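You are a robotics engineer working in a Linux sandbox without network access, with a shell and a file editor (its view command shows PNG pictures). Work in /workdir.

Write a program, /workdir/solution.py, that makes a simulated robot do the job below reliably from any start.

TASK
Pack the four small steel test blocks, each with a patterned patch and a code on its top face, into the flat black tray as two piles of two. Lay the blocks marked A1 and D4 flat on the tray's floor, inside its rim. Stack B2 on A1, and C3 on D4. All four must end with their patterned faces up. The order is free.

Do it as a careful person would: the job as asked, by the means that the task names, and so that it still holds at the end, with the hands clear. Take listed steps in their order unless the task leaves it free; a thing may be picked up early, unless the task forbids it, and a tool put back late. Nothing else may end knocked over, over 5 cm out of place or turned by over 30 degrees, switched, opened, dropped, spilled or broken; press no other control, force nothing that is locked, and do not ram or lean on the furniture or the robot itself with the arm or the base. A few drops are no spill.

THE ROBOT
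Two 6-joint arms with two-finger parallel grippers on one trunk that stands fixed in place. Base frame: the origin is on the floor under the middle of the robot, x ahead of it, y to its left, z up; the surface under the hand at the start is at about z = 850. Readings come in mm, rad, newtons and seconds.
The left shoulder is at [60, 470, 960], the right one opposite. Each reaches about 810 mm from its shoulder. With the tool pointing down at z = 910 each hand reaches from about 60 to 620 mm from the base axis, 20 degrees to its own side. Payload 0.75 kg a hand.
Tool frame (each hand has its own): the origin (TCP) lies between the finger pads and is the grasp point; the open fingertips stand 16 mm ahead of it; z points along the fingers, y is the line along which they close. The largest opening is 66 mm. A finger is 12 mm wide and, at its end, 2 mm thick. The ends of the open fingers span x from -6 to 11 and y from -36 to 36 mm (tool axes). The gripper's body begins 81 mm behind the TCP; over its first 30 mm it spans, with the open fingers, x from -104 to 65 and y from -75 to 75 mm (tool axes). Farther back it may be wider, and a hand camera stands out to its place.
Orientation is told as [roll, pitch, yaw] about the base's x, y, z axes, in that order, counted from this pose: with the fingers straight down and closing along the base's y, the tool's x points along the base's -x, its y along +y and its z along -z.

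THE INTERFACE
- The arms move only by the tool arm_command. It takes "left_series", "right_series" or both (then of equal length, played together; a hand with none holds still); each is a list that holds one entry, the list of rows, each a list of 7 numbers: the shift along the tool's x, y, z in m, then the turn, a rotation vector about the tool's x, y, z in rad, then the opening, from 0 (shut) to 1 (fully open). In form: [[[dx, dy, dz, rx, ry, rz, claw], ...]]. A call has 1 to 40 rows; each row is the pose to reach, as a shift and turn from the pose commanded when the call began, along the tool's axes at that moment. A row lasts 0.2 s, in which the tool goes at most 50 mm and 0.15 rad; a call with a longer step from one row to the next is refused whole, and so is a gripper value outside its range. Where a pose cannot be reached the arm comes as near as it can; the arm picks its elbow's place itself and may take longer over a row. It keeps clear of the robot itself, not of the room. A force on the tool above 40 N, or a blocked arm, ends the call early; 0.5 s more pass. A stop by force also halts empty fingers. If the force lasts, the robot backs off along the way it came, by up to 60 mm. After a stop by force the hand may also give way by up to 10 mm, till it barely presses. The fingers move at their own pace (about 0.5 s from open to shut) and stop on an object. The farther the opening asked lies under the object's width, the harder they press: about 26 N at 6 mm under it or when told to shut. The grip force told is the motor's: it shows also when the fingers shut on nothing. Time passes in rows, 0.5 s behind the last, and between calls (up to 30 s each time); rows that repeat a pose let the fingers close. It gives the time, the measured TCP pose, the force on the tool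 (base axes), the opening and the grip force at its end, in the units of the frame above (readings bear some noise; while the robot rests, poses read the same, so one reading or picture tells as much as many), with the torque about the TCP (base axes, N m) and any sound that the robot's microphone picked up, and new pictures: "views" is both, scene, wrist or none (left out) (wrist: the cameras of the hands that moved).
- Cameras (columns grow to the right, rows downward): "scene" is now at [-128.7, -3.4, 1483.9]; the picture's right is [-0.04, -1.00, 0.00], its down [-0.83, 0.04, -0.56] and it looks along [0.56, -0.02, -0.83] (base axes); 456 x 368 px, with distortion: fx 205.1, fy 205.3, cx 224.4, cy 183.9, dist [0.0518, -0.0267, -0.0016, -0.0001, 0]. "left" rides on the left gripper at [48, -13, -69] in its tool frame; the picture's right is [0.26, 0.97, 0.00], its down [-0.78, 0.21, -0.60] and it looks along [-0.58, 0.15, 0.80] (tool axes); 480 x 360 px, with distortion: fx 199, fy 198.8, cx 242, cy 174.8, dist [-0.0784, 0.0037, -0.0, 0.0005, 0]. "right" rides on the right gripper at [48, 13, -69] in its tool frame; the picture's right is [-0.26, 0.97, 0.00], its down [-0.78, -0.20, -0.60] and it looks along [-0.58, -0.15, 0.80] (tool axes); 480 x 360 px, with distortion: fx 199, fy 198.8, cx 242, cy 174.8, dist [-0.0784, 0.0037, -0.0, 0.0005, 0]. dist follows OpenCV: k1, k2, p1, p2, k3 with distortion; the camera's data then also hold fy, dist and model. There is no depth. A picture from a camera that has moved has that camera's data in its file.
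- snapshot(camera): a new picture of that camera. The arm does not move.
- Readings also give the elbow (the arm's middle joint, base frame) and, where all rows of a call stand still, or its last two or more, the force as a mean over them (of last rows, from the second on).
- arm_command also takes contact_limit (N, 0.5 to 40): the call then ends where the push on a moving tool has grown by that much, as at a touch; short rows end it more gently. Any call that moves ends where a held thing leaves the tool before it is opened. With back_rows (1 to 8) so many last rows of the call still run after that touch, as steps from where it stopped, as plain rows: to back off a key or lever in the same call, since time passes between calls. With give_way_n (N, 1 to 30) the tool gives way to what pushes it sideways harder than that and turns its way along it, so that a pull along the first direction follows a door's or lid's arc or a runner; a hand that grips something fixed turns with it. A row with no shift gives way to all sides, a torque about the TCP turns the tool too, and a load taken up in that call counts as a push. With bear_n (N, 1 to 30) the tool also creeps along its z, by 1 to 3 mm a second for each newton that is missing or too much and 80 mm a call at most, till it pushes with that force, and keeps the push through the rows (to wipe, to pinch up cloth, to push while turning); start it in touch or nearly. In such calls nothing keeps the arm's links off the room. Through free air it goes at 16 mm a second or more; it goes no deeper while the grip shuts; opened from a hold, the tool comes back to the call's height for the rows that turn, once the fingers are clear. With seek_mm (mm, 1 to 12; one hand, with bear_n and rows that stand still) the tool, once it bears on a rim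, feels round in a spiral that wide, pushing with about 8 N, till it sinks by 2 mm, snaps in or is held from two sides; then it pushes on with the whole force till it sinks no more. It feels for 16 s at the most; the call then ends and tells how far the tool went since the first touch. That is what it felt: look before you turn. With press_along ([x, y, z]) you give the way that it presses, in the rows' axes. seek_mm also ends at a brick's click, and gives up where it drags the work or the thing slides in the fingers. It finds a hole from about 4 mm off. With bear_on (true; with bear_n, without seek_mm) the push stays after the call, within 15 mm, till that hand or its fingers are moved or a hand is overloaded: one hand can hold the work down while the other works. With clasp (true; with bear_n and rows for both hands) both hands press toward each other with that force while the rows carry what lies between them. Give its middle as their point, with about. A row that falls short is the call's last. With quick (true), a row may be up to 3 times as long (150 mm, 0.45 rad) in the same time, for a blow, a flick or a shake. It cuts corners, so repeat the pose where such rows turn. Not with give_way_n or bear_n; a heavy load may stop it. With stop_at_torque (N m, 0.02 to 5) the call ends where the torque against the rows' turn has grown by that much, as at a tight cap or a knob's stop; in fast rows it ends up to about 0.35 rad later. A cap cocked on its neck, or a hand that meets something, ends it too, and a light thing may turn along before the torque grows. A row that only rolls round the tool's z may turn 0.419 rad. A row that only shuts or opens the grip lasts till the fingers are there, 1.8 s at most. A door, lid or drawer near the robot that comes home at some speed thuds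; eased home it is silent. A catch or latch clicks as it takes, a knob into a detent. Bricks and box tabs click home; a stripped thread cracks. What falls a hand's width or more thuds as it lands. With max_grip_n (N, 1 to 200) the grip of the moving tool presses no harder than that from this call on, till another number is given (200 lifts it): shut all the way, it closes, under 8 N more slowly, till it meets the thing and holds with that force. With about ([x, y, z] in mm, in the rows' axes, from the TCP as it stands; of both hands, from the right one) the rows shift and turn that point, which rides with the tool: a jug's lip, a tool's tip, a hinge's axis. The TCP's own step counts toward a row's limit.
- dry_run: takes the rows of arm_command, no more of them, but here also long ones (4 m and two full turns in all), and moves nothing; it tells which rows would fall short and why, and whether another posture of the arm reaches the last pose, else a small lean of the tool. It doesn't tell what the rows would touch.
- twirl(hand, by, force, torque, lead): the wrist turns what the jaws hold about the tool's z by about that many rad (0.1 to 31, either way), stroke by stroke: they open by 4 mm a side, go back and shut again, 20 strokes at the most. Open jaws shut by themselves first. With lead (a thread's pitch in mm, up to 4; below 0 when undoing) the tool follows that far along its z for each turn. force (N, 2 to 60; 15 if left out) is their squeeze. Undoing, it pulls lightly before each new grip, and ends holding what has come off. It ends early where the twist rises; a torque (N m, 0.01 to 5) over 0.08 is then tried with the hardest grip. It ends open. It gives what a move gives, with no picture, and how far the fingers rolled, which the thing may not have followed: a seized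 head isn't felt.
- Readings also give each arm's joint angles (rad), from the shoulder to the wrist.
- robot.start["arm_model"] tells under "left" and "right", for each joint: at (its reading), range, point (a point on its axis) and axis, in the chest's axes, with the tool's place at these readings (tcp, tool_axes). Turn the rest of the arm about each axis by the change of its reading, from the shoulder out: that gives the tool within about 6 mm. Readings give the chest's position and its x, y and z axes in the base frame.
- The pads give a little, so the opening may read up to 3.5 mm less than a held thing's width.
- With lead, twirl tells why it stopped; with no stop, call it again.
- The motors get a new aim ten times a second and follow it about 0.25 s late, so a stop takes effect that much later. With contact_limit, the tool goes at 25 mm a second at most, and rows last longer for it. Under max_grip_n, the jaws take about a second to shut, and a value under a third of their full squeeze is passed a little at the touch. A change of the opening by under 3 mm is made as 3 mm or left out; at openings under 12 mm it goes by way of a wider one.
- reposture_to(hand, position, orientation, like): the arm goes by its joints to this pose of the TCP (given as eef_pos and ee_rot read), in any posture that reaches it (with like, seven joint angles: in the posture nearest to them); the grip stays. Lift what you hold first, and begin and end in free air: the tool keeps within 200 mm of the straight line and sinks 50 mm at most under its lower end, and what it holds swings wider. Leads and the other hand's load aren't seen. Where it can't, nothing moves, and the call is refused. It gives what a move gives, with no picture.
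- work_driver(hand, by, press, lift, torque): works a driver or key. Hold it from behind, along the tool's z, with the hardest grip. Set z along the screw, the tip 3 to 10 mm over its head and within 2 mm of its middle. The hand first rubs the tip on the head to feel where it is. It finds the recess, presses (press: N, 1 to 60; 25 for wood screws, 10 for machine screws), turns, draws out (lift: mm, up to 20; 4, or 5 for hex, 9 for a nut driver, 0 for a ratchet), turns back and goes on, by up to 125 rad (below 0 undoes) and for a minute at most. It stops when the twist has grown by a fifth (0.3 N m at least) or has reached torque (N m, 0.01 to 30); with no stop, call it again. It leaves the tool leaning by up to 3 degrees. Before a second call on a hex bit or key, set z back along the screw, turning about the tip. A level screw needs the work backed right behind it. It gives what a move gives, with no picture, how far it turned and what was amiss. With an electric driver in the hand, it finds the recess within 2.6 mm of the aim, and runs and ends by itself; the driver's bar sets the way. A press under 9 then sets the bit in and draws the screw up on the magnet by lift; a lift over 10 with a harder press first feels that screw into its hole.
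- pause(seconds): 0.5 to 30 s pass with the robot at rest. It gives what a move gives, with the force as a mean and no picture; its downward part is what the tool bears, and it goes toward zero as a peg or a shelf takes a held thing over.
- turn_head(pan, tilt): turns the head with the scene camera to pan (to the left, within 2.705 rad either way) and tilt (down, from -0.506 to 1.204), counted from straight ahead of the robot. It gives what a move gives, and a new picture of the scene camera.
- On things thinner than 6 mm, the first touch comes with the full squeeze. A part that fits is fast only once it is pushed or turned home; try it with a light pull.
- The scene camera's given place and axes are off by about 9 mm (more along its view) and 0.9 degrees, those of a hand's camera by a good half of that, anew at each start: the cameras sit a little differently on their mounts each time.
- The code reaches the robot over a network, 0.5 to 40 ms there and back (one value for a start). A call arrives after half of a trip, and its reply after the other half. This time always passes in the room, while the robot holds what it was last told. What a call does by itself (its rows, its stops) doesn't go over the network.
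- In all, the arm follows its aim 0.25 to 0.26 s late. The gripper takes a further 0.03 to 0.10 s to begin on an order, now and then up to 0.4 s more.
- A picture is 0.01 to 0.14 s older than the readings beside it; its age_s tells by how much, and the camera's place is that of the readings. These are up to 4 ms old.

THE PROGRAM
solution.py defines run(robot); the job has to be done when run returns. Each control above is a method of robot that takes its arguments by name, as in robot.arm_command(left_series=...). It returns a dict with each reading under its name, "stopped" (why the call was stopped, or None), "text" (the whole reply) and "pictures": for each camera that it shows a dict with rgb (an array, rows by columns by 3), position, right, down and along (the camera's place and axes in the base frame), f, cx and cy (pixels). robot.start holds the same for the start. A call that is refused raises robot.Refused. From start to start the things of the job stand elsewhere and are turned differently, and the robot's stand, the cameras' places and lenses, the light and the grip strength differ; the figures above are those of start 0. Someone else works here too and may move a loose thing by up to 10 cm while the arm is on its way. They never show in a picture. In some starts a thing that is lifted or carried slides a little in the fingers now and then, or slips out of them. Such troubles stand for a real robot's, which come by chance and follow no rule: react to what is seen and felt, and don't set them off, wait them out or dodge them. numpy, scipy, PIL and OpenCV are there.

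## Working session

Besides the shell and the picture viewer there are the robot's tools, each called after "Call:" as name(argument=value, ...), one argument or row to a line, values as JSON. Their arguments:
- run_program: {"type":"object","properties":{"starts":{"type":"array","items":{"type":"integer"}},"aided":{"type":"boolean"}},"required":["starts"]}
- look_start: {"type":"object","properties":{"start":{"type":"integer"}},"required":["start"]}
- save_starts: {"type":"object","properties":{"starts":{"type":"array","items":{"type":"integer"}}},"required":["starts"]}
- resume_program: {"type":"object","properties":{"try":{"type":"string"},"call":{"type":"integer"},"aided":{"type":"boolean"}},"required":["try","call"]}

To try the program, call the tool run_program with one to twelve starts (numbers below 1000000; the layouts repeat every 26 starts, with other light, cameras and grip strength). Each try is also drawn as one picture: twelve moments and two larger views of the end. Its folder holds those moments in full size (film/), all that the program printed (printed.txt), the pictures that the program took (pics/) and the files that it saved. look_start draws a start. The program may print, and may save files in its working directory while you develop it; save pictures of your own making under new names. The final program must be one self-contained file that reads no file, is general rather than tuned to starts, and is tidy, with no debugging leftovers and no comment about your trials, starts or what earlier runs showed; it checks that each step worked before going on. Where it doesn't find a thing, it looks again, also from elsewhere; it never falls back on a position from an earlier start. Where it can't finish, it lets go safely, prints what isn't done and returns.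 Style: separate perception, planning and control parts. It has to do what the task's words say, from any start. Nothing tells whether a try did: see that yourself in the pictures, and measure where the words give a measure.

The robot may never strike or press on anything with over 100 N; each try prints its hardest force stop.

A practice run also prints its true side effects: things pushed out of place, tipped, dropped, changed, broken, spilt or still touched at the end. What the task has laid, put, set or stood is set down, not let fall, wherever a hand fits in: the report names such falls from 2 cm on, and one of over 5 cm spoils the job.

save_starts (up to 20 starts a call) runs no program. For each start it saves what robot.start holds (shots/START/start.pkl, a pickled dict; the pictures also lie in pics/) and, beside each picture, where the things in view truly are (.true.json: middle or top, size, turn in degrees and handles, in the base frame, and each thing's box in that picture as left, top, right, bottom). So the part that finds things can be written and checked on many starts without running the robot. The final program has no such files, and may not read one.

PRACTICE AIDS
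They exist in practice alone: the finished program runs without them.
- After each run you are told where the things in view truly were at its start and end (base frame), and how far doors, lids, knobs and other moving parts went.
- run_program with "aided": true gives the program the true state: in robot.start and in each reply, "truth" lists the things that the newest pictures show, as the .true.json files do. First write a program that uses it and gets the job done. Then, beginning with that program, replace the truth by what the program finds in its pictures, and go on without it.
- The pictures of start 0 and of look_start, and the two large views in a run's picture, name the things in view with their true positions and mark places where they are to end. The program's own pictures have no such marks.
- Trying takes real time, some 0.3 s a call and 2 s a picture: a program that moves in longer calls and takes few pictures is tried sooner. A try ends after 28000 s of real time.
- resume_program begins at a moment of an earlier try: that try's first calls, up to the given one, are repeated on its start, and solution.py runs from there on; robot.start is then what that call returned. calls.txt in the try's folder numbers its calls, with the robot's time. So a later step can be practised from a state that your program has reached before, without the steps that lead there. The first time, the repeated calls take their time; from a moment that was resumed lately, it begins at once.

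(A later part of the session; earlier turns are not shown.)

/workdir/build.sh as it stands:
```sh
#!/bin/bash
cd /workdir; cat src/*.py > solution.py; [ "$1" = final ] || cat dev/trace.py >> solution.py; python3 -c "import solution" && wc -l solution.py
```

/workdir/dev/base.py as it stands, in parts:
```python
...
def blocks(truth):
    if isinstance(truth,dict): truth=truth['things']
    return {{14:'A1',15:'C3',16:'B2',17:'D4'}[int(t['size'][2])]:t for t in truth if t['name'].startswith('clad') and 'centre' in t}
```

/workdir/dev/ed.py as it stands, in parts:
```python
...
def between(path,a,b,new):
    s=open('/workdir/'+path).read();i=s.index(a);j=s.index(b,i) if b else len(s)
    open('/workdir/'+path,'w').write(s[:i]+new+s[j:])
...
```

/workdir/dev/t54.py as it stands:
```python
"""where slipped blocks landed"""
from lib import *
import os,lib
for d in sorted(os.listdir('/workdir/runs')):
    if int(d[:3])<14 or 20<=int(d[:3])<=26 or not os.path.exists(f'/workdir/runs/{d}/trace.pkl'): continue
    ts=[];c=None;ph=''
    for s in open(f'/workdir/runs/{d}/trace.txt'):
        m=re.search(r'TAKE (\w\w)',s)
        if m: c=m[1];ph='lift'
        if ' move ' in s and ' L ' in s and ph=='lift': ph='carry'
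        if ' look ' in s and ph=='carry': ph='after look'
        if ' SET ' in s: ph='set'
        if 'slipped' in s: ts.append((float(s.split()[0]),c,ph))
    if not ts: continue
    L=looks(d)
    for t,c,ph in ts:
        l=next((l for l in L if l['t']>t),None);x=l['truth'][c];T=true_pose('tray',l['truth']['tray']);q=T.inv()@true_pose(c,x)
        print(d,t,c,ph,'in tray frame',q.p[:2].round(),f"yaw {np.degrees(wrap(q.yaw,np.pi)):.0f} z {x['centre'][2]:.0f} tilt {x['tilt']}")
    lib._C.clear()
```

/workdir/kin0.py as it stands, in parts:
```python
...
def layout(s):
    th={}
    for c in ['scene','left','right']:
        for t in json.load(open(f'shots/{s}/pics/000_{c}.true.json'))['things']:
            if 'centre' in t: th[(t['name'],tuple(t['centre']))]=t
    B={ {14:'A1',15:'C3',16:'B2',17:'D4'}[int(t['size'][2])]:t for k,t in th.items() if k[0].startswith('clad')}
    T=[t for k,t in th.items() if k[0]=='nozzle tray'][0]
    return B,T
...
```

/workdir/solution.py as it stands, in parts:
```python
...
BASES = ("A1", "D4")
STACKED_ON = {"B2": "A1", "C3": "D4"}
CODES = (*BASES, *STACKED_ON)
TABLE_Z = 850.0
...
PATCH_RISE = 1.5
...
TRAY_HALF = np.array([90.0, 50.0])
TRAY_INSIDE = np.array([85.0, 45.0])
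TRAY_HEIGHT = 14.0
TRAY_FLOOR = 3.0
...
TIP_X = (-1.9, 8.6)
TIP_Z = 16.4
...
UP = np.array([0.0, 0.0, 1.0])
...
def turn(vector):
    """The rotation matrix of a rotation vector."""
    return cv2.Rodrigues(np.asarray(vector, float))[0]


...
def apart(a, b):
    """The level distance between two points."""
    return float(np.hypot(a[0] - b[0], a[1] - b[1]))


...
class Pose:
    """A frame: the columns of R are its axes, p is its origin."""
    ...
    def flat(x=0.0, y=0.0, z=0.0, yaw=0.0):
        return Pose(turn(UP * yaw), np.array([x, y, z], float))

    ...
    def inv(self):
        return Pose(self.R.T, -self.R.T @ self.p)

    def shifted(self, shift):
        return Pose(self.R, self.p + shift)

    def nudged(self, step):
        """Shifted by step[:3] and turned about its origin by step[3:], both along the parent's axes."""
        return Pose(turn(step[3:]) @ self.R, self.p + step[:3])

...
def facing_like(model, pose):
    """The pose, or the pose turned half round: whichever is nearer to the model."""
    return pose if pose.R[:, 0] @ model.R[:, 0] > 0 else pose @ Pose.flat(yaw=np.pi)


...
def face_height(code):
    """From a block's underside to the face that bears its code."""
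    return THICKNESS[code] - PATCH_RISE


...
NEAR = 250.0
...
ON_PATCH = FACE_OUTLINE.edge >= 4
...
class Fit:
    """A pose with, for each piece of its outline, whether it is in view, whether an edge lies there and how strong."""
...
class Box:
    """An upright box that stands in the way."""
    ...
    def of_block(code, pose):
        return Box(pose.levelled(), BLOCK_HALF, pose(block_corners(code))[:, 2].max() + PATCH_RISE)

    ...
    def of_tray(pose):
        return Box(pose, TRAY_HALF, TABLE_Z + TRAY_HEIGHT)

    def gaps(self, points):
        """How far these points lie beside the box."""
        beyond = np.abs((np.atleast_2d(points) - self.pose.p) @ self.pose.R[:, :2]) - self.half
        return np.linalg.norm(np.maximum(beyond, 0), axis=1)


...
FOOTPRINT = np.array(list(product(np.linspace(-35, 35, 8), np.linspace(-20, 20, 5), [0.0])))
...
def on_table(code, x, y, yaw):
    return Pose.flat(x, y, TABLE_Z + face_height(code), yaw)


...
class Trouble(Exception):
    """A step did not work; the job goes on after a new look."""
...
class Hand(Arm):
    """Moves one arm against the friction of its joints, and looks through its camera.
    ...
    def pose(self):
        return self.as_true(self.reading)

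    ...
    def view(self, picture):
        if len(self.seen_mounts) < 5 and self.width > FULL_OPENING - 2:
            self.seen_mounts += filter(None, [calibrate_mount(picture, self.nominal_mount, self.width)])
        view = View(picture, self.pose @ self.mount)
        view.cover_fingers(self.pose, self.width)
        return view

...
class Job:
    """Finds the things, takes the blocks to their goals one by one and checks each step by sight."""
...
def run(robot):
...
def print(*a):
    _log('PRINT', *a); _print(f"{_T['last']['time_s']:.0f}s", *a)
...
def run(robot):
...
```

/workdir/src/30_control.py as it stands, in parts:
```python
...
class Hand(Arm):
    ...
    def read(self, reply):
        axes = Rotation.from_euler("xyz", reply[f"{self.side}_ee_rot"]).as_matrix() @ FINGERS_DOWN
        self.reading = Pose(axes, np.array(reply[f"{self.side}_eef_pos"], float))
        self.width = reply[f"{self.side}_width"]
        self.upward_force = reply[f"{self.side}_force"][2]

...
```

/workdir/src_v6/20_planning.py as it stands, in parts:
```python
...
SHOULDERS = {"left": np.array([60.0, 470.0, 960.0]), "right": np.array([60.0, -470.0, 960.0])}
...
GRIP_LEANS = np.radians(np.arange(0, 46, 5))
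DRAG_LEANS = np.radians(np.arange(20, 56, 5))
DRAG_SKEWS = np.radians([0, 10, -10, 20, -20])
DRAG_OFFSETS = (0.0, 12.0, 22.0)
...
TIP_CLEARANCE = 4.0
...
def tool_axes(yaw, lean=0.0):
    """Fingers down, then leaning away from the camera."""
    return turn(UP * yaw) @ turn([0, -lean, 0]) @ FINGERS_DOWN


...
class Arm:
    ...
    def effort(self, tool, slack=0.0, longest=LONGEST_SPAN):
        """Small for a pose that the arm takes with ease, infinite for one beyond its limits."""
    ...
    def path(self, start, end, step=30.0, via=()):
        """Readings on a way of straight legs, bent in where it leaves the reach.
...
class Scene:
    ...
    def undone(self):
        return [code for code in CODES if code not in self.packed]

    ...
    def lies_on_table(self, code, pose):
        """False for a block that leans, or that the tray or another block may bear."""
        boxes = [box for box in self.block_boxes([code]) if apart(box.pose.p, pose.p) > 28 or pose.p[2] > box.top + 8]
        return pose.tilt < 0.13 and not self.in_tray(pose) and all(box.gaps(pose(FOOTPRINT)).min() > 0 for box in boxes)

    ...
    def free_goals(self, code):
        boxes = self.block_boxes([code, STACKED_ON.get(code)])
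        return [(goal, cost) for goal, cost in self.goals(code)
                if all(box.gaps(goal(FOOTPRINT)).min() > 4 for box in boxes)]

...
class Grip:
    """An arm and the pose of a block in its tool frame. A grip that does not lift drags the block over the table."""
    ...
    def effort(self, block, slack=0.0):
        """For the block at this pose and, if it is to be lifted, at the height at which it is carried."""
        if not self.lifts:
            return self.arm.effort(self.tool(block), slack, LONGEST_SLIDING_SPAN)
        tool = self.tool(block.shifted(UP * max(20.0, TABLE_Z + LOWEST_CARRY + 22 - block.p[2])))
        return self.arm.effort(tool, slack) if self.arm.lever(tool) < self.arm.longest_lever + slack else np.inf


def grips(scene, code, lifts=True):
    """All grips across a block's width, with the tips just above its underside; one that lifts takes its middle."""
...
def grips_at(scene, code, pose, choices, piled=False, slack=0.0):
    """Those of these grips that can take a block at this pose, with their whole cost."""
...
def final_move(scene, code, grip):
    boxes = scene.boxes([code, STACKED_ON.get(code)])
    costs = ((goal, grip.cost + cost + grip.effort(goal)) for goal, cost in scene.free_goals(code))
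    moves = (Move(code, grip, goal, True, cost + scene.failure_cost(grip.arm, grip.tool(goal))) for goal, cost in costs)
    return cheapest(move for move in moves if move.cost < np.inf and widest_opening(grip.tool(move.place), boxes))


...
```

```bash
cd /workdir && ./build.sh final && cat > dev/fuzz.py <<'E'
"""Control logic against an ideal mock world with random faults; looks for exceptions and for hands left holding."""
import sys,traceback,io,contextlib,numpy as np,importlib.util,time
spec=importlib.util.spec_from_file_location('S','/workdir/dev/fuzz_solution.py');S=importlib.util.module_from_spec(spec);sys.modules['S']=S;spec.loader.exec_module(S)
from S import *
W={}
def P(k): return W['rng'].random()<W['p'][k]
def support(code,pose):
    z=TABLE_Z
    loc=(W['tray'].inv()@pose)(FOOTPRINT)[:,:2]
    if (np.abs(loc)<TRAY_INSIDE+1).all(): z+=TRAY_FLOOR
    elif (np.abs(loc)<TRAY_HALF).all(1).any(): z+=TRAY_HEIGHT
    for c,b in W['b'].items():
        if c!=code and Box.of_block(c,b).gaps(pose(FOOTPRINT)).min()==0 and b.p[2]<pose.p[2]+3: z=max(z,b.p[2]+PATCH_RISE)
    return z+face_height(code)
def drop(code,scatter):
    r=W['rng'];b=W['b'][code];b=Pose.flat(*(b.p+np.r_[r.normal(0,scatter,2),0]),b.yaw+r.normal(0,scatter/40))
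    b.p[2]=support(code,b)
    if scatter and b.p[2]>TABLE_Z+face_height(code)+5 and r.random()<.6: b=Pose(b.R@turn([0,r.uniform(-.3,.3),0]),b.p-UP*4)
    W['b'][code]=b
    if scatter and P('flip'): W['flipped'].add(code)
class V:
    def __init__(s,pose): s.pose=pose
    def cover_block(s,*a): pass
def send(h,aims,**o):
    W['calls']+=1;r=W['rng']
    assert np.isfinite(aims[-1].p).all()
    h.parked=False;h.aim=aims[-1];h.reading=h.goal;held=W['held'].get(h.side)
    if held and h.opening>0: drop(held[0],0);W['held'].pop(h.side);held=None
    if not held:
        h.width=h.opening
        if h.opening==0:
            for c,b in W['b'].items():
                l=b.inv()(h.pose.p)
                if abs(l[0])<38 and abs(l[1])<12 and abs(l[2])<18 and not P('miss'): held=W['held'][h.side]=(c,h.pose.inv()@b);h.width=39.6;break
    if held:
        c,g=held;b=h.pose@g;W['b'][c]=b;d=support(c,b.shifted(UP*12))-b.p[2]
        if d>0: h.reading=h.reading.shifted(UP*d);W['b'][c]=b.shifted(UP*d)
        if h.loaded and P('slip'):
            drop(c,12);W['held'].pop(h.side);h.width=0;h.loaded=False;raise Trouble('slip')
    if P('move'):
        k=r.choice(list(CODES)+['tray']);sh=np.r_[r.uniform(-70,70,2),0]
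        if k=='tray':
            for c,b in W['b'].items():
                if (np.abs(W['tray'].inv()(b.p)[:2])<TRAY_HALF).all() and all(c!=x[0] for x in W['held'].values()): W['b'][c]=b.shifted(sh)
            W['tray']=W['tray'].shifted(sh)
        elif all(k!=x[0] for x in W['held'].values()): W['b'][k]=W['b'][k].shifted(sh);drop(k,0)
    if P('stop'): h.aim=h.goal=h.reading;raise Trouble('stopped')
    return {'pictures':{h.side:None}}
def noisy(p): r=W['rng'];return p.nudged(np.r_[r.normal(0,W['noise'],3),r.normal(0,.004,3)])
def fit(view,p,c=None):
    n=len(ON_PATCH);f=Fit(noisy(p),np.linalg.norm(p.p-view.pose.p),np.ones(n,bool),np.ones(n,bool),np.ones(n)*20)
    if c:
        if P('wrong'): c=W['rng'].choice(CODES).item()
        f.clarity=.9;f.code=None if f.distance>260 or P('blind') else c;f.likely_code=c if f.distance<NEAR else None
    return f
def visible(c): return c not in W['flipped'] and not any(o!=c and apart(b.p,W['b'][c].p)<20 and 5<b.p[2]-W['b'][c].p[2]<20 for o,b in W['b'].items())
def find_blocks(view,centre,tilted=False):
    span=np.clip(1.2*(view.pose.p[2]-TABLE_Z),130,280)
    out=[fit(view,b,c) for c,b in W['b'].items() if visible(c) and apart(b.p,centre)<span*.8 and not P('blind')]
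    if P('wrong'): out.append(fit(view,Pose.flat(*(centre[:2]+W['rng'].uniform(-100,100,2)),864,1.0)))
    return out
def refit_block(view,code,known):
    b=W['b'][code]
    if visible(code) and apart(b.p,known.p)<20 and not P('blind'): f=fit(view,b);f.code=code;return f
S.find_blocks,S.refit_block=find_blocks,refit_block
S.refit_tray=lambda v,k: fit(v,facing_like(k,W['tray'])) if apart(k.p,W['tray'].p)<22 and not P('blind') else None
S.find_tray=lambda v,c,s: fit(v,W['tray']) if apart(c,W['tray'].p)<220 and not P('blind') else None
S.shows_whole_tray=lambda v,f: f.distance<340 and not P('blind')
S.fit_held_block=lambda v,c,t,h: next((g for x,g in W['held'].values()),None) if not P('blind') else None
Hand.send=send
Hand.view=lambda h,p: V(h.pose@h.nominal_mount)
_hook=Job.hook
def hook(j,k):
    _hook(j,k);W['b'][k.code]=W['b'][k.code].shifted(-k.ahead*k.length*W['rng'].uniform(.5,1))
Job.hook=hook
class Robot:
    class Refused(Exception): pass
    def __init__(s):
        s.start={'pictures':{}}
        for side,p in(('left',[289,25,1068]),('right',[332,-254,1120])):
            s.start.update({side+'_ee_rot':[0,0,0],side+'_eef_pos':p,side+'_width':66,side+'_force':[0,0,0]})
            s.start['pictures'][side]=dict(right=[0,-1,0],down=[-1,0,0],along=[0,0,-1],position=np.array(p)+[-48,0,69])
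for seed in range(int(sys.argv[1]),int(sys.argv[2])):
    r=np.random.default_rng(seed);k=r.choice([.3,1,1,2.5])
    W.update(rng=r,calls=0,held={},flipped=set(),noise=r.choice([.5,1.5]),p={n:v*k*r.uniform(0,2) for n,v in dict(slip=.02,miss=.08,flip=.05,move=.008,stop=.01,blind=.12,wrong=.015).items()})
    W['tray']=Pose.flat(r.uniform(315,480),r.uniform(-260,10),TABLE_Z,r.uniform(-3,3));W['b']={}
    for c in CODES:
        while True:
            b=on_table(c,r.uniform(290,640),r.uniform(-430,200),r.uniform(-3,3))
            if Box.of_tray(W['tray']).gaps(b(FOOTPRINT)).min()>25 and all(apart(b.p,o.p)>110 for o in W['b'].values()): break
        W['b'][c]=b
    out=io.StringIO();t=time.time()
    try:
        with contextlib.redirect_stdout(out): S.run(Robot())
        b=W['b'];ok=all(abs(b[c].p[2]-853-face_height(c))<1 for c in BASES) and all(apart(b[c].p,b[u].p)<15 and b[c].p[2]>b[u].p[2]+10 for c,u in STACKED_ON.items())
        print(seed,'k',k,'OK' if ok else 'no','HOLDING'*bool(W['held']),'flipped'*bool(W['flipped']),W['calls'],f'{time.time()-t:.0f}s',out.getvalue().splitlines()[-1][:90],flush=True)
    except Exception: print(seed,'CRASH',' | '.join(l.strip() for l in traceback.format_exc().splitlines()[-5:] if '^^' not in l),flush=True)
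E
cp solution.py dev/fuzz_solution.py; cd dev; export OMP_NUM_THREADS=1 OPENBLAS_NUM_THREADS=1; (timeout 540 python3 fuzz.py 0 100 > /tmp/f0.txt 2>&1 &); timeout 540 python3 fuzz.py 100 200 > /tmp/f1.txt 2>&1; cat /tmp/f0.txt /tmp/f1.txt | cut -c1-260 | head -60
```

```text
1735 solution.py
0 k 2.5 no   285 39s Not done: B2, C3 not seen packed (too many steps failed).
1 k 1.0 OK   260 120s Done: B2 lies on A1 and C3 on D4, in the tray.
2 k 2.5 OK   152 65s Done: B2 lies on A1 and C3 on D4, in the tray.
3 k 2.5 no  flipped 547 143s Not done: A1, B2, C3 not seen packed (not found: A1).
4 k 1.0 OK   315 113s Done: B2 lies on A1 and C3 on D4, in the tray.
5 k 1.0 OK   119 3s Done: B2 lies on A1 and C3 on D4, in the tray.
100 k 2.5 no   350 15s Not done: A1, D4, B2, C3 not seen packed (too many steps failed).
101 k 1.0 OK   229 62s Done: B2 lies on A1 and C3 on D4, in the tray.
102 k 1.0 OK   165 22s Done: B2 lies on A1 and C3 on D4, in the tray.
103 k 1.0 OK   424 32s Done: B2 lies on A1 and C3 on D4, in the tray.
104 k 1.0 OK   403 29s Done: B2 lies on A1 and C3 on D4, in the tray.
105 k 1.0 OK   170 18s Done: B2 lies on A1 and C3 on D4, in the tray.
106 k 1.0 OK   247 45s Done: B2 lies on A1 and C3 on D4, in the tray.
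107 k 0.3 OK   124 9s Done: B2 lies on A1 and C3 on D4, in the tray.
108 k 0.3 OK   177 11s Done: B2 lies on A1 and C3 on D4, in the tray.
109 k 1.0 OK   94 4s Done: B2 lies on A1 and C3 on D4, in the tray.
110 k 1.0 OK   162 17s Done: B2 lies on A1 and C3 on D4, in the tray.
111 k 1.0 OK   225 74s Done: B2 lies on A1 and C3 on D4, in the tray.
112 k 0.3 OK   145 13s Done: B2 lies on A1 and C3 on D4, in the tray.
113 k 1.0 no   158 12s Done: B2 lies on A1 and C3 on D4, in the tray.
114 k 0.3 OK   176 21s Done: B2 lies on A1 and C3 on D4, in the tray.
115 k 1.0 OK   240 42s Done: B2 lies on A1 and C3 on D4, in the tray.
116 k 0.3 OK   145 14s Not done: B2 not seen packed (no way found to take the next block).
117 k 0.3 OK   166 35s Done: B2 lies on A1 and C3 on D4, in the tray.
```

```bash
cd /workdir/dev; export OMP_NUM_THREADS=1 OPENBLAS_NUM_THREADS=1; (timeout 3300 python3 fuzz.py 6 100 > /tmp/f0.txt 2>&1 &); timeout 3300 python3 fuzz.py 118 220 > /tmp/f1.txt 2>&1; sleep 5; echo finished
```

```text
Still running in the background as job /tmp/bash_jobs.1000/eac1764428dd (pid 9965).
```

```bash
cat /tmp/f0.txt /tmp/f1.txt | wc -l; cat /tmp/f0.txt /tmp/f1.txt | grep -v "OK .*Done" | cut -c1-300
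```

```text
50
7 k 2.5 no  flipped 285 27s Not done: A1, D4, B2, C3 not seen packed (not found: A1).
10 k 2.5 no   244 34s Not done: B2 not seen packed (no way found to take the next block).
13 k 2.5 no   296 101s Not done: B2, C3 not seen packed (too many steps failed).
15 k 2.5 no   411 191s Not done: A1, B2, C3 not seen packed (too many steps failed).
18 k 2.5 no   348 39s Not done: A1, D4, B2, C3 not seen packed (too many steps failed).
19 k 1.0 no   444 120s Not done: A1, B2, C3 not seen packed (too many steps failed).
21 k 1.0 no   454 63s Not done: D4, B2, C3 not seen packed (too many steps failed).
22 k 2.5 no   307 80s Not done: A1, B2, C3 not seen packed (too many steps failed).
23 k 0.3 no   213 9s Not done: B2 not seen packed (no way found to take the next block).
26 k 2.5 no  flipped 640 52s Not done: A1, D4, B2, C3 not seen packed (not found: A1).
118 k 1.0 no   759 137s Not done: D4, B2, C3 not seen packed (not found: C3).
120 k 1.0 no   212 30s Not done: B2 not seen packed (no way found to take the next block).
122 k 2.5 no   258 79s Not done: A1, B2, C3 not seen packed (no way found to take the next block).
124 k 2.5 no   304 49s Not done: A1, B2, C3 not seen packed (no way found to take the next block).
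132 k 2.5 no  flipped 501 91s Not done: A1, D4, B2, C3 not seen packed (not found: A1).
134 k 2.5 no   277 164s Not done: B2 not seen packed (too many steps failed).
136 k 2.5 no   284 102s Not done: D4, B2, C3 not seen packed (too many steps failed).
137 k 1.0 no   208 29s Not done: B2 not seen packed (no way found to take the next block).
139 k 1.0 no   278 23s Not done: B2 not seen packed (no way found to take the next block).
140 k 1.0 no   163 33s Not done: B2 not seen packed (no way found to take the next block).
```

```bash
cd /workdir/dev; cat >> fuzz.py <<'E'
    if len(sys.argv)>3:
        print('\n'.join(out.getvalue().splitlines()[-int(sys.argv[3]):]));T=W['tray'];print('tray',T.p.round(),round(np.degrees(T.yaw)))
        for c,b in W['b'].items(): l=T.inv()@b;print('  ',c,b.p.round(),'in tray frame',l.p.round(),round(np.degrees(l.yaw)),'tilt',round(np.degrees(l.tilt)))
E
export OMP_NUM_THREADS=1 OPENBLAS_NUM_THREADS=1; for s in 23 116 120 137 139 140; do python3 fuzz.py $s $((s+1)) 4; done 2>&1 | cut -c1-200
```

```text
23 k 0.3 no   213 15s Not done: B2 not seen packed (no way found to take the next block).
B2 is not where it was seen
B2 is not where it was seen
B2 is not where it was seen
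Not done: B2 not seen packed (no way found to take the next block).
tray [ 433. -133.  850.] -29
   A1 [ 395. -114.  866.] in tray frame [-42.  -2.  16.] 90 tilt 0
   D4 [ 469. -151.  868.] in tray frame [40.  2. 18.] 90 tilt 0
   B2 [381. -98. 882.] in tray frame [-62.   5.  32.] 95 tilt 0
   C3 [ 468. -149.  884.] in tray frame [38.  3. 34.] 90 tilt 0
116 k 0.3 OK   145 24s Not done: B2 not seen packed (no way found to take the next block).
slip
slip
Not done: B2 not seen packed (no way found to take the next block).
tray [ 367. -125.  850.] -63
   A1 [347. -90. 866.] in tray frame [-40.  -1.  16.] 90 tilt 0
   D4 [ 385. -161.  868.] in tray frame [40. -1. 18.] -90 tilt 0
   B2 [354. -81. 878.] in tray frame [-45.   9.  28.] -72 tilt 3
   C3 [ 385. -161.  884.] in tray frame [41.  0. 34.] -90 tilt 0
120 k 1.0 no   212 53s Not done: B2 not seen packed (no way found to take the next block).
stopped
C3 lies otherwise than planned for
B2 is not where it was seen
Not done: B2 not seen packed (no way found to take the next block).
tray [477. -86. 850.] -161
   A1 [514. -70. 866.] in tray frame [-41.  -3.  16.] -90 tilt 0
   D4 [ 440. -102.  868.] in tray frame [40.  3. 18.] 90 tilt 0
   B2 [ 504. -181.  864.] in tray frame [ 6. 98. 14.] -109 tilt 0
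   C3 [440. -99. 884.] in tray frame [39.  0. 34.] -90 tilt 0
137 k 1.0 no   208 54s Not done: B2 not seen packed (no way found to take the next block).
stopped
B2 is not where it was seen
slip
Not done: B2 not seen packed (no way found to take the next block).
tray [ 326. -127.  850.] 114
   A1 [310. -95. 866.] in tray frame [36.  2. 16.] -91 tilt 0
   D4 [ 340. -164.  868.] in tray frame [-39.   2.  18.] -90 tilt 0
   B2 [ 317. -113.  878.] in tray frame [17.  3. 28.] -98 tilt 10
   C3 [ 338. -162.  884.] in tray frame [-36.   4.  34.] -90 tilt 0
139 k 1.0 no   278 50s Not done: B2 not seen packed (no way found to take the next block).
the goal of C3 is not free or beyond reach
slip
C3 is not where it was seen
Not done: B2 not seen packed (no way found to take the next block).
tray [525. -93. 850.] -144
   A1 [ 492. -116.  866.] in tray frame [40. -0. 16.] -90 tilt 0
   D4 [559. -67. 868.] in tray frame [-43.  -2.  18.] -180 tilt 0
   B2 [ 473. -134.  878.] in tray frame [65.  3. 28.] 37 tilt 8
   C3 [560. -67. 884.] in tray frame [-44.  -1.  34.] 0 tilt 0
140 k 1.0 no   163 80s Not done: B2 not seen packed (no way found to take the next block).
the grip on D4 failed
A1 lies otherwise than planned for
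slip
Not done: B2 not seen packed (no way found to take the next block).
tray [343.   5. 850.] -137
   A1 [373.  30. 866.] in tray frame [-39.   2.  16.] -90 tilt 0
   D4 [319. -23. 868.] in tray frame [36.  4. 18.] 90 tilt 0
   B2 [ 475. -177.  864.] in tray frame [ 26. 223.  14.] -99 tilt 0
   C3 [258.  -0. 884.] in tray frame [ 66. -54.  34.] -90 tilt 0
```

```bash
cd /workdir/dev; python3 - <<'E'
s=open('fuzz.py').read()
s=s.replace("class Robot:","""_doubt=Job.doubt_all
def doubt(j):
    sc=j.scene;print('DOUBT packed',sorted(sc.packed),'fail',len(sc.failures),{c:(p.p.round().tolist(),round(np.degrees(p.yaw)),round(np.degrees(p.tilt))) for c,p in sc.blocks.items()})
    for c in sc.undone():
        g=grips_at(sc,c,sc.blocks[c],grips(sc,c));print('   ',c,'reach',sum(x.effort(sc.blocks[c])<np.inf for x in grips(sc,c)),'grips',len(g),'free goals',len(sc.free_goals(c)),'finals',sum(bool(final_move(sc,c,x)) for x in grips(sc,c)))
    W['scene']=sc;return _doubt(j)
Job.doubt_all=doubt
class Robot:""")
open('fuzz.py','w').write(s)
E
export OMP_NUM_THREADS=1 OPENBLAS_NUM_THREADS=1; for s in 23 116 137 139 140 120; do python3 fuzz.py $s $((s+1)) 9 | grep -A1 DOUBT | tail -2; done 2>&1 | cut -c1-250;  cat /tmp/f0.txt /tmp/f1.txt | grep -c .; cat /tmp/f0.txt /tmp/f1.txt | grep -E "CRASH|HOLDING" | cut -c1-400
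```

```text
DOUBT packed ['A1', 'C3', 'D4'] fail 6 {'D4': ([475.0, -152.0, 867.0], 61, 0), 'A1': ([397.0, -116.0, 867.0], 61, 1), 'C3': ([472.0, -150.0, 882.0], 61, 0), 'B2': ([382.0, -96.0, 880.0], 66, 1)}
    B2 reach 10 grips 0 free goals 2 finals 18
DOUBT packed ['A1', 'C3', 'D4'] fail 0 {'D4': ([386.0, -161.0, 868.0], -153, 0), 'A1': ([349.0, -91.0, 866.0], 27, 1), 'C3': ([383.0, -161.0, 884.0], -153, 0), 'B2': ([355.0, -81.0, 877.0], -135, 3)}
    B2 reach 8 grips 0 free goals 2 finals 20
DOUBT packed ['A1', 'C3', 'D4'] fail 3 {'D4': ([340.0, -160.0, 869.0], 25, 1), 'A1': ([312.0, -93.0, 865.0], 23, 0), 'C3': ([334.0, -159.0, 888.0], 24, 0), 'B2': ([318.0, -116.0, 877.0], 16, 10)}
    B2 reach 18 grips 0 free goals 2 finals 20
DOUBT packed ['A1', 'C3', 'D4'] fail 7 {'A1': ([491.0, -117.0, 867.0], 125, 0), 'D4': ([559.0, -66.0, 870.0], 35, 0), 'C3': ([560.0, -66.0, 883.0], -145, 1), 'B2': ([473.0, -132.0, 878.0], -107, 8)}
    B2 reach 13 grips 0 free goals 2 finals 20
DOUBT packed ['A1', 'C3', 'D4'] fail 4 {'D4': ([322.0, -24.0, 868.0], -48, 1), 'A1': ([381.0, 28.0, 865.0], 132, 1), 'C3': ([321.0, -20.0, 881.0], 132, 0), 'B2': ([476.0, -181.0, 864.0], 124, 0)}
    B2 reach 20 grips 20 free goals 2 finals 16
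DOUBT packed ['A1', 'C3', 'D4'] fail 5 {'D4': ([438.0, -108.0, 871.0], -70, 0), 'A1': ([514.0, -71.0, 865.0], 109, 0), 'C3': ([438.0, -101.0, 881.0], 109, 0), 'B2': ([501.0, -183.0, 864.0], 91, 0)}
    B2 reach 14 grips 14 free goals 2 finals 0
100
```

```bash
cd /workdir/dev; kill -- -$(cat /tmp/bash_jobs.1000/eac1764428dd/pid) 2>/dev/null; pkill -f fuzz.py; cat /tmp/f0.txt /tmp/f1.txt | grep -c .; cat /tmp/f0.txt /tmp/f1.txt | grep -cE "CRASH|HOLDING"; head -22 t16.py | cut -c1-220; python3 t54.py 2>&1 | tail -45 | cut -c1-130
```

```text
100
0
"""offline planner test; arguments: layouts, or rN for a random layout"""
from lib import *
import json
sys.path.insert(0,'/workdir')
from kin0 import layout
def lean(g): return round(np.degrees(g.held.tilt))
def clutter(s):
    out={}
    for cam in('scene','left','right'):
        for x in json.load(open(f'/workdir/shots/{s}/pics/000_{cam}.true.json'))['things']:
            if 'foot_top_z' in x and 'coupon' not in x['name'] and 'tray' not in x['name']:
                out[x['name']]=Box(Pose.flat(*x['centre'][:2],850,np.radians(x['yaw'])),np.array(x['size'][:2])/2,x['foot_top_z'][1])
    return out
def near(cl,pts,tag):
    o=''
    for k,b in cl.items():
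        g=np.hypot(b.gaps(pts),np.maximum(pts[:,2]-b.top,0)).min()
        if g<20: o+=f' [{tag} {k.split()[-1]} {g:.0f}]'
    return o
def scene_of(a):
    rnd=a[0]=='r';n=int(a.lstrip('r'));s=n%26
    B,T=layout(s);sc=Scene([Arm('left'),Arm('right')],Pose.flat(*T['centre'][:2],TABLE_Z,np.radians(T['yaw'])),True)
014_start4 170.9 B2 carry in tray frame [-75.  60.] yaw 52 z 869 tilt 17
014_start4 361.2 C3 carry in tray frame [116.  16.] yaw -89 z 857 tilt 0
014_start4 534.9 C3 lift in tray frame [146. -20.] yaw 80 z 857 tilt 0
016_start15 116.3 A1 carry in tray frame [157. 180.] yaw -88 z 857 tilt 0
016_start15 213.5 C3 carry in tray frame [-140. -182.] yaw 67 z 857 tilt 0
016_start15 271.4 B2 carry in tray frame [  1. -10.] yaw -89 z 866 tilt 163
017_start15 152.6 A1 carry in tray frame [ 43. 186.] yaw -1 z 857 tilt 0
017_start25 143.1 B2 carry in tray frame [175. 238.] yaw 52 z 858 tilt 0
017_start4 274.3 B2 lift in tray frame [-159.  -29.] yaw -76 z 858 tilt 0
018_start10 160.6 A1 lift in tray frame [147. 107.] yaw 37 z 857 tilt 0
018_start48 190.8 A1 carry in tray frame [ -61. -171.] yaw -70 z 857 tilt 0
019_start48 162.3 A1 carry in tray frame [ -24. -145.] yaw -81 z 857 tilt 0
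019_start48 222.7 C3 lift in tray frame [-213.  156.] yaw -66 z 857 tilt 0
028_start29 66.1 A1 carry in tray frame [-44.  10.] yaw -88 z 861 tilt 0
028_start29 88.1 A1 lift in tray frame [-41.  10.] yaw -89 z 861 tilt 0
028_start29 114.0 A1 set in tray frame [-41.  -6.] yaw 83 z 861 tilt 0
028_start29 139.2 B2 lift in tray frame [168. 115.] yaw 76 z 858 tilt 0
028_start33 64.8 D4 carry in tray frame [  6. 261.] yaw 58 z 858 tilt 0
028_start35 155.1 B2 carry in tray frame [ 85. 117.] yaw 68 z 858 tilt 0
028_start46 218.7 B2 carry in tray frame [187.  -6.] yaw 77 z 858 tilt 0
029_start34 186.5 C3 carry in tray frame [-156. -157.] yaw -43 z 857 tilt 0
029_start37 110.7 A1 carry in tray frame [-103. -183.] yaw -20 z 857 tilt 0
029_start40 152.4 B2 carry in tray frame [ 16. 198.] yaw -20 z 858 tilt 0
029_start45 178.4 C3 lift in tray frame [  84. -145.] yaw -3 z 857 tilt 0
030_start52 89.4 A1 carry in tray frame [-229.   36.] yaw -44 z 857 tilt 0
030_start52 153.8 B2 carry in tray frame [-109.   24.] yaw 90 z 865 tilt 22
030_start55 36.5 D4 lift in tray frame [144. -40.] yaw -52 z 858 tilt 0
030_start55 157.6 C3 carry in tray frame [ 199. -118.] yaw 55 z 857 tilt 0
031_start60 149.0 A1 set in tray frame [37. -6.] yaw -72 z 861 tilt 0
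031_start60 175.3 B2 lift in tray frame [   7. -132.] yaw -89 z 858 tilt 0
031_start61 172.5 B2 lift in tray frame [159.  94.] yaw 84 z 858 tilt 0
031_start61 282.6 C3 lift in tray frame [  75. -247.] yaw -19 z 857 tilt 0
031_start66 140.2 A1 carry in tray frame [-44. 103.] yaw -79 z 857 tilt 0
031_start73 142.7 A1 lift in tray frame [  87. -353.] yaw 68 z 857 tilt 0
033_start108 281.5 C3 carry in tray frame [163.  92.] yaw -49 z 857 tilt 0
033_start108 312.1 C3 carry in tray frame [110.  57.] yaw -88 z 857 tilt 0
```

```bash
cd /workdir && python3 - <<'E'
import sys;sys.path.insert(0,'dev'); from ed import *
between(N,'def grips(scene, code, lifts=True):','def grips_at(','''def grips(scene, code, lifts=True):
    """All grips across a block's width, with the tips just above its underside; one that lifts takes its middle.

    A block that lies on something may also be taken higher up, so that the tips stay clear of what bears it.
    """
    rises = [0.0, TIP_CLEARANCE] if code in scene.blocks and not scene.lies_on_table(code, scene.blocks[code]) else [0.0]
    ways = product(GRIP_LEANS, [0.0], [0.0], rises) if lifts else product(DRAG_LEANS, DRAG_SKEWS, DRAG_OFFSETS, [0.0])
    for arm, yaw, (lean, skew, offset, rise) in product(scene.arms, (0, np.pi), ways):
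        axes = tool_axes(yaw, lean)
        pad, tip = axes @ [np.mean(TIP_X), 0, TIP_Z - 5], axes @ [TIP_X[1], 0, TIP_Z]
        centred = Pose(axes, np.array([-pad[0], 0, TIP_CLEARANCE + rise - face_height(code) - tip[2]]))
        tool = Pose.flat(x=-offset * np.cos(yaw), yaw=skew) @ centred
        yield Grip(arm, tool.inv(), 1.5 * lean ** 2 + 0.3 * lean + 1.5 * abs(skew) + offset / 30 + rise / 4, lifts)


''')
E
grep -n -A22 "^def grips(" src/20_planning.py | tail -12; ./build.sh final; cp solution.py dev/fuzz_solution.py; cd dev; sed -n 22,30p t16.py | cut -c1-200; export OMP_NUM_THREADS=1 OPENBLAS_NUM_THREADS=1; (for s in 23 116; do python3 fuzz.py $s $((s+1)) ; done &  for s in 137 139; do python3 fuzz.py $s $((s+1)) ; done; wait) 2>&1 | cut -c1-250
```

```text
388-        tool = Pose.flat(x=-offset * np.cos(yaw), yaw=skew) @ centred
389-        yield Grip(arm, tool.inv(), 1.5 * lean ** 2 + 0.3 * lean + 1.5 * abs(skew) + offset / 30 + rise / 4, lifts)
390-
391-
392-def grips_at(scene, code, pose, choices, piled=False, slack=0.0):
393-    """Those of these grips that can take a block at this pose, with their whole cost."""
394-    boxes = scene.boxes([code], piled)
395-    costs = ((grip, grip.cost + grip.effort(pose, slack)) for grip in choices)
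396-    costs = ((grip, cost + scene.failure_cost(grip.arm, grip.tool(pose))) for grip, cost in costs if cost < np.inf)
397-    return [replace(grip, cost=cost) for grip, cost in costs
398-            if cost < np.inf and widest_opening(grip.tool(pose), boxes) >= (OPENINGS[-1] if grip.lifts else FULL_OPENING)]
399-
1739 solution.py
    B,T=layout(s);sc=Scene([Arm('left'),Arm('right')],Pose.flat(*T['centre'][:2],TABLE_Z,np.radians(T['yaw'])),True)
    for k,b in B.items(): sc.blocks[k]=on_table(k,*b['centre'][:2],np.radians(b['yaw'])+np.pi)
    if rnd:
        g=np.random.default_rng(n);sc.tray=Pose.flat(*(sc.tray.p+[*g.uniform(-15,15,2),0]),g.uniform(-3.2,3.2))
        for k in B:
            for t in range(500):
                p=on_table(k,*(np.array(B[k]['centre'][:2])+g.uniform(-1,1,2)*(40+t/4)),g.uniform(-3.2,3.2))
                if sc.is_free(k,p,15) and p.p[0]>285 and min(apart(p.p,x) for x in SHOULDERS.values())<715: break
            sc.blocks[k]=p
137 k 1.0 no   208 40s Not done: B2 not seen packed (no way found to take the next block).
23 k 0.3 no   346 61s Not done: B2 not seen packed (no way found to take the next block).
139 k 1.0 no   341 35s Done: B2 lies on A1 and C3 on D4, in the tray.
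116 k 0.3 OK   164 18s Done: B2 lies on A1 and C3 on D4, in the tray.
```

```bash
cd /workdir/dev; export OMP_NUM_THREADS=1 OPENBLAS_NUM_THREADS=1; (python3 fuzz.py 23 24 16 > /tmp/a.txt &  python3 fuzz.py 139 140 6 > /tmp/b.txt; wait); cat /tmp/a.txt /tmp/b.txt | cut -c1-230
```

```text
23 k 0.3 no   346 59s Not done: B2 not seen packed (no way found to take the next block).
B2 is not where it was seen
B2 is not where it was seen
B2 is not where it was seen
B2 is not where it was seen
B2 is not where it was seen
B2 is not where it was seen
B2 is not where it was seen
B2 is not where it was seen
slip
DOUBT packed ['A1', 'C3', 'D4'] fail 20 {'D4': ([471.0, -151.0, 867.0], 61, 0), 'A1': ([393.0, -114.0, 867.0], 61, 1), 'B2': ([381.0, -96.0, 883.0], 66, 0), 'C3': ([473.0, -152.0, 882.0], 61, 0)}
    B2 reach 20 grips 0 free goals 2 finals 0
DOUBT packed ['A1', 'C3', 'D4'] fail 20 {'D4': ([473.0, -151.0, 867.0], 61, 0), 'A1': ([395.0, -115.0, 867.0], 61, 1), 'C3': ([475.0, -152.0, 882.0], 61, 0), 'B2': ([379.0, -101.0, 881.0], 65, 0)}
    B2 reach 20 grips 0 free goals 2 finals 0
DOUBT packed ['A1', 'C3', 'D4'] fail 20 {'D4': ([473.0, -154.0, 867.0], 61, 0), 'A1': ([395.0, -117.0, 867.0], 61, 1), 'C3': ([475.0, -154.0, 882.0], 61, 0), 'B2': ([381.0, -98.0, 882.0], 66, 0)}
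    B2 reach 20 grips 0 free goals 2 finals 6
Not done: B2 not seen packed (no way found to take the next block).
tray [ 433. -133.  850.] -29
   A1 [ 395. -114.  866.] in tray frame [-42.  -2.  16.] 90 tilt 0
   D4 [ 469. -151.  868.] in tray frame [40.  2. 18.] 90 tilt 0
   B2 [381. -98. 882.] in tray frame [-62.   5.  32.] 95 tilt 0
   C3 [ 471. -151.  884.] in tray frame [41.  3. 34.] 90 tilt 0
139 k 1.0 no   341 35s Done: B2 lies on A1 and C3 on D4, in the tray.
B2 is not where it was seen
B2 is not where it was seen
B2 is not where it was seen
B2 is not where it was seen
B2 is not where it was seen
Done: B2 lies on A1 and C3 on D4, in the tray.
tray [525. -93. 850.] -144
   A1 [ 492. -116.  866.] in tray frame [40. -0. 16.] -90 tilt 0
   D4 [601. -76. 880.] in tray frame [-72.  31.  30.] -180 tilt 0
   B2 [ 492. -117.  882.] in tray frame [40.  0. 32.] 89 tilt 0
   C3 [560. -67. 884.] in tray frame [-44.  -1.  34.] 0 tilt 0
```

```bash
cd /workdir/dev; python3 - <<'E'
s=open('fuzz.py').read()
s=s.replace("apart(b.p,W['b'][c].p)<20 and 5<b.p[2]-W['b'][c].p[2]<20","apart(b.p,W['b'][c].p)<36 and 5<b.p[2]-W['b'][c].p[2]<20")
s=s.replace("    out=io.StringIO();","""    if seed>=1000:
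        sys.path.insert(0,'/workdir');from kin0 import layout
        B,T=layout(seed%26);W['tray']=Pose.flat(*T['centre'][:2],TABLE_Z,np.radians(T['yaw']));W['noise']=.8
        W['b']={c:on_table(c,*b['centre'][:2],np.radians(b['yaw'])+np.pi) for c,b in B.items()}
        W['p']=dict(slip=r.choice([0,.03]),miss=.01,flip=0,move=0,stop=0,blind=.02,wrong=0);W['when']=r.integers(0,5);W['note']=''
    out=io.StringIO();""")
s=s.replace("class Robot:","""_close=Job.close_in
def close_in(j,c,plan):
    W['when']=W.get('when',-1)-1;r=W['rng']
    if W['when']==-1:
        b=W['b'][c]
        for _ in range(200):
            p=Pose.flat(*(b.p+r.uniform(55,100)*turn(UP*r.uniform(-4,4))[:,0]),b.yaw+r.uniform(-.5,.5))
            if b.p[2]<866.5 and 270<p.p[0] and min(apart(p.p,x) for x in SHOULDERS.values())<750 and all(x.gaps(p(FOOTPRINT)).min()>8 for x in [Box.of_tray(W['tray'])]+[Box.of_block(o,q) for o,q in W['b'].items() if o!=c]):
                W['b'][c]=p;W['note']=f'{c}->{p.p[:2].round()}';break
    return _close(j,c,plan)
Job.close_in=close_in
class Robot:""")
s=s.replace("out.getvalue().splitlines()[-1][:90],flush","out.getvalue().splitlines()[-1][:90],W.get('note'),flush")
s=s.replace("drop(c,12)","drop(c,6)")
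open('fuzz.py','w').write(s)
E
export OMP_NUM_THREADS=1 OPENBLAS_NUM_THREADS=1; (timeout 3400 python3 fuzz.py 1040 1170 > /tmp/f0.txt 2>&1 &); timeout 3400 python3 fuzz.py 1300 1430 > /tmp/f1.txt 2>&1; sleep 5; echo finished
```

```text
finished
```

```bash
cat /tmp/f0.txt /tmp/f1.txt | wc -l; cat /tmp/f0.txt /tmp/f1.txt | grep -v "OK .*Done" | cut -c1-300 | head -20; pgrep -f fuzz.py
```

```text
16
Traceback (most recent call last):
  File "/workdir/dev/fuzz.py", line 112, in <module>
    B,T=layout(seed%26);W['tray']=Pose.flat(*T['centre'][:2],TABLE_Z,np.radians(T['yaw']));W['noise']=.8
        ~~~~~~^^^^^^^^^
  File "/workdir/kin0.py", line 5, in layout
    for t in json.load(open(f'shots/{s}/pics/000_{c}.true.json'))['things']:
                       ~~~~^^^^^^^^^^^^^^^^^^^^^^^^^^^^^^^^^^^^^
FileNotFoundError: [Errno 2] No such file or directory: 'shots/0/pics/000_scene.true.json'
Traceback (most recent call last):
  File "/workdir/dev/fuzz.py", line 112, in <module>
    B,T=layout(seed%26);W['tray']=Pose.flat(*T['centre'][:2],TABLE_Z,np.radians(T['yaw']));W['noise']=.8
        ~~~~~~^^^^^^^^^
  File "/workdir/kin0.py", line 5, in layout
    for t in json.load(open(f'shots/{s}/pics/000_{c}.true.json'))['things']:
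                       ~~~~^^^^^^^^^^^^^^^^^^^^^^^^^^^^^^^^^^^^^
FileNotFoundError: [Errno 2] No such file or directory: 'shots/0/pics/000_scene.true.json'
```

```bash
cd /workdir; export OMP_NUM_THREADS=1 OPENBLAS_NUM_THREADS=1; (timeout 3400 python3 dev/fuzz.py 1040 1144 > /tmp/f0.txt 2>&1 &); (timeout 3400 python3 dev/fuzz.py 1300 1404 > /tmp/f1.txt 2>&1 &) ; sleep 570; cat /tmp/f0.txt /tmp/f1.txt | wc -l; cat /tmp/f0.txt /tmp/f1.txt | grep -v "OK .*Done" | cut -c1-300 | head -20
```

```text
46
1059 k 1.0 no   157 48s Not done: C3 not seen packed (no way found to take the next block). C3->[ 743. -310.]
1320 k 1.0 no   165 30s Not done: C3 not seen packed (no way found to take the next block). C3->[ 509. -264.]
```

```bash
sleep 575; echo
```

```text
(no output)
```

```bash
sleep 575; echo
```

```text
(no output)
```

```bash
sleep 575; cat /tmp/f0.txt /tmp/f1.txt | wc -l; cat /tmp/f0.txt /tmp/f1.txt | grep -v "OK .*Done" | cut -c1-300 | head -20
```

```text
182
1059 k 1.0 no   157 48s Not done: C3 not seen packed (no way found to take the next block). C3->[ 743. -310.]
1320 k 1.0 no   165 30s Not done: C3 not seen packed (no way found to take the next block). C3->[ 509. -264.]
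```

```bash
cd /workdir; export OMP_NUM_THREADS=1 OPENBLAS_NUM_THREADS=1; for s in 1059 1320; do python3 dev/fuzz.py $s $((s+1)) 4 | cut -c1-230; done; cat /tmp/f0.txt /tmp/f1.txt | wc -l;  cat /tmp/f0.txt /tmp/f1.txt | grep -vc "OK .*Done"
```

```text
1059 k 1.0 no   157 91s Not done: C3 not seen packed (no way found to take the next block). C3->[ 743. -310.]
C3 is not where it was seen
DOUBT packed ['A1', 'B2', 'D4'] fail 7 {'D4': ([369.0, -207.0, 868.0], 121, 0), 'A1': ([438.0, -166.0, 865.0], 121, 0), 'B2': ([440.0, -165.0, 881.0], 120, 0), 'C3': ([303.0, -236.0, 862.0], 117, 1)}
    C3 reach 40 grips 0 free goals 2 finals 40
Not done: C3 not seen packed (no way found to take the next block).
tray [ 404. -188.  850.] 31
   A1 [ 438. -168.  866.] in tray frame [40. -0. 16.] 90 tilt 0
   D4 [ 369. -208.  868.] in tray frame [-40.   0.  18.] 91 tilt 0
   B2 [ 439. -167.  882.] in tray frame [41.  0. 32.] 90 tilt 0
   C3 [ 302. -236.  864.] in tray frame [-113.   11.   14.] 86 tilt 0
1320 k 1.0 no   165 64s Not done: C3 not seen packed (no way found to take the next block). C3->[ 509. -264.]
the fingers have no room beside C3
DOUBT packed ['A1', 'B2', 'D4'] fail 7 {'D4': ([380.0, -81.0, 869.0], -59, 0), 'A1': ([444.0, -35.0, 863.0], 127, 0), 'B2': ([441.0, -38.0, 882.0], 127, 0), 'C3': ([330.0, -93.0, 873.0], -64, 16)}
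    C3 reach 48 grips 0 free goals 2 finals 56
Not done: C3 not seen packed (no way found to take the next block).
tray [408. -60. 850.] 37
   A1 [442. -37. 866.] in tray frame [41. -2. 16.] 90 tilt 0
   D4 [381. -81. 868.] in tray frame [-34.  -1.  18.] -96 tilt 0
   B2 [442. -36. 882.] in tray frame [42. -2. 32.] 90 tilt 0
   C3 [329. -93. 874.] in tray frame [-82.  21.  24.] -102 tilt 15
189
2
```

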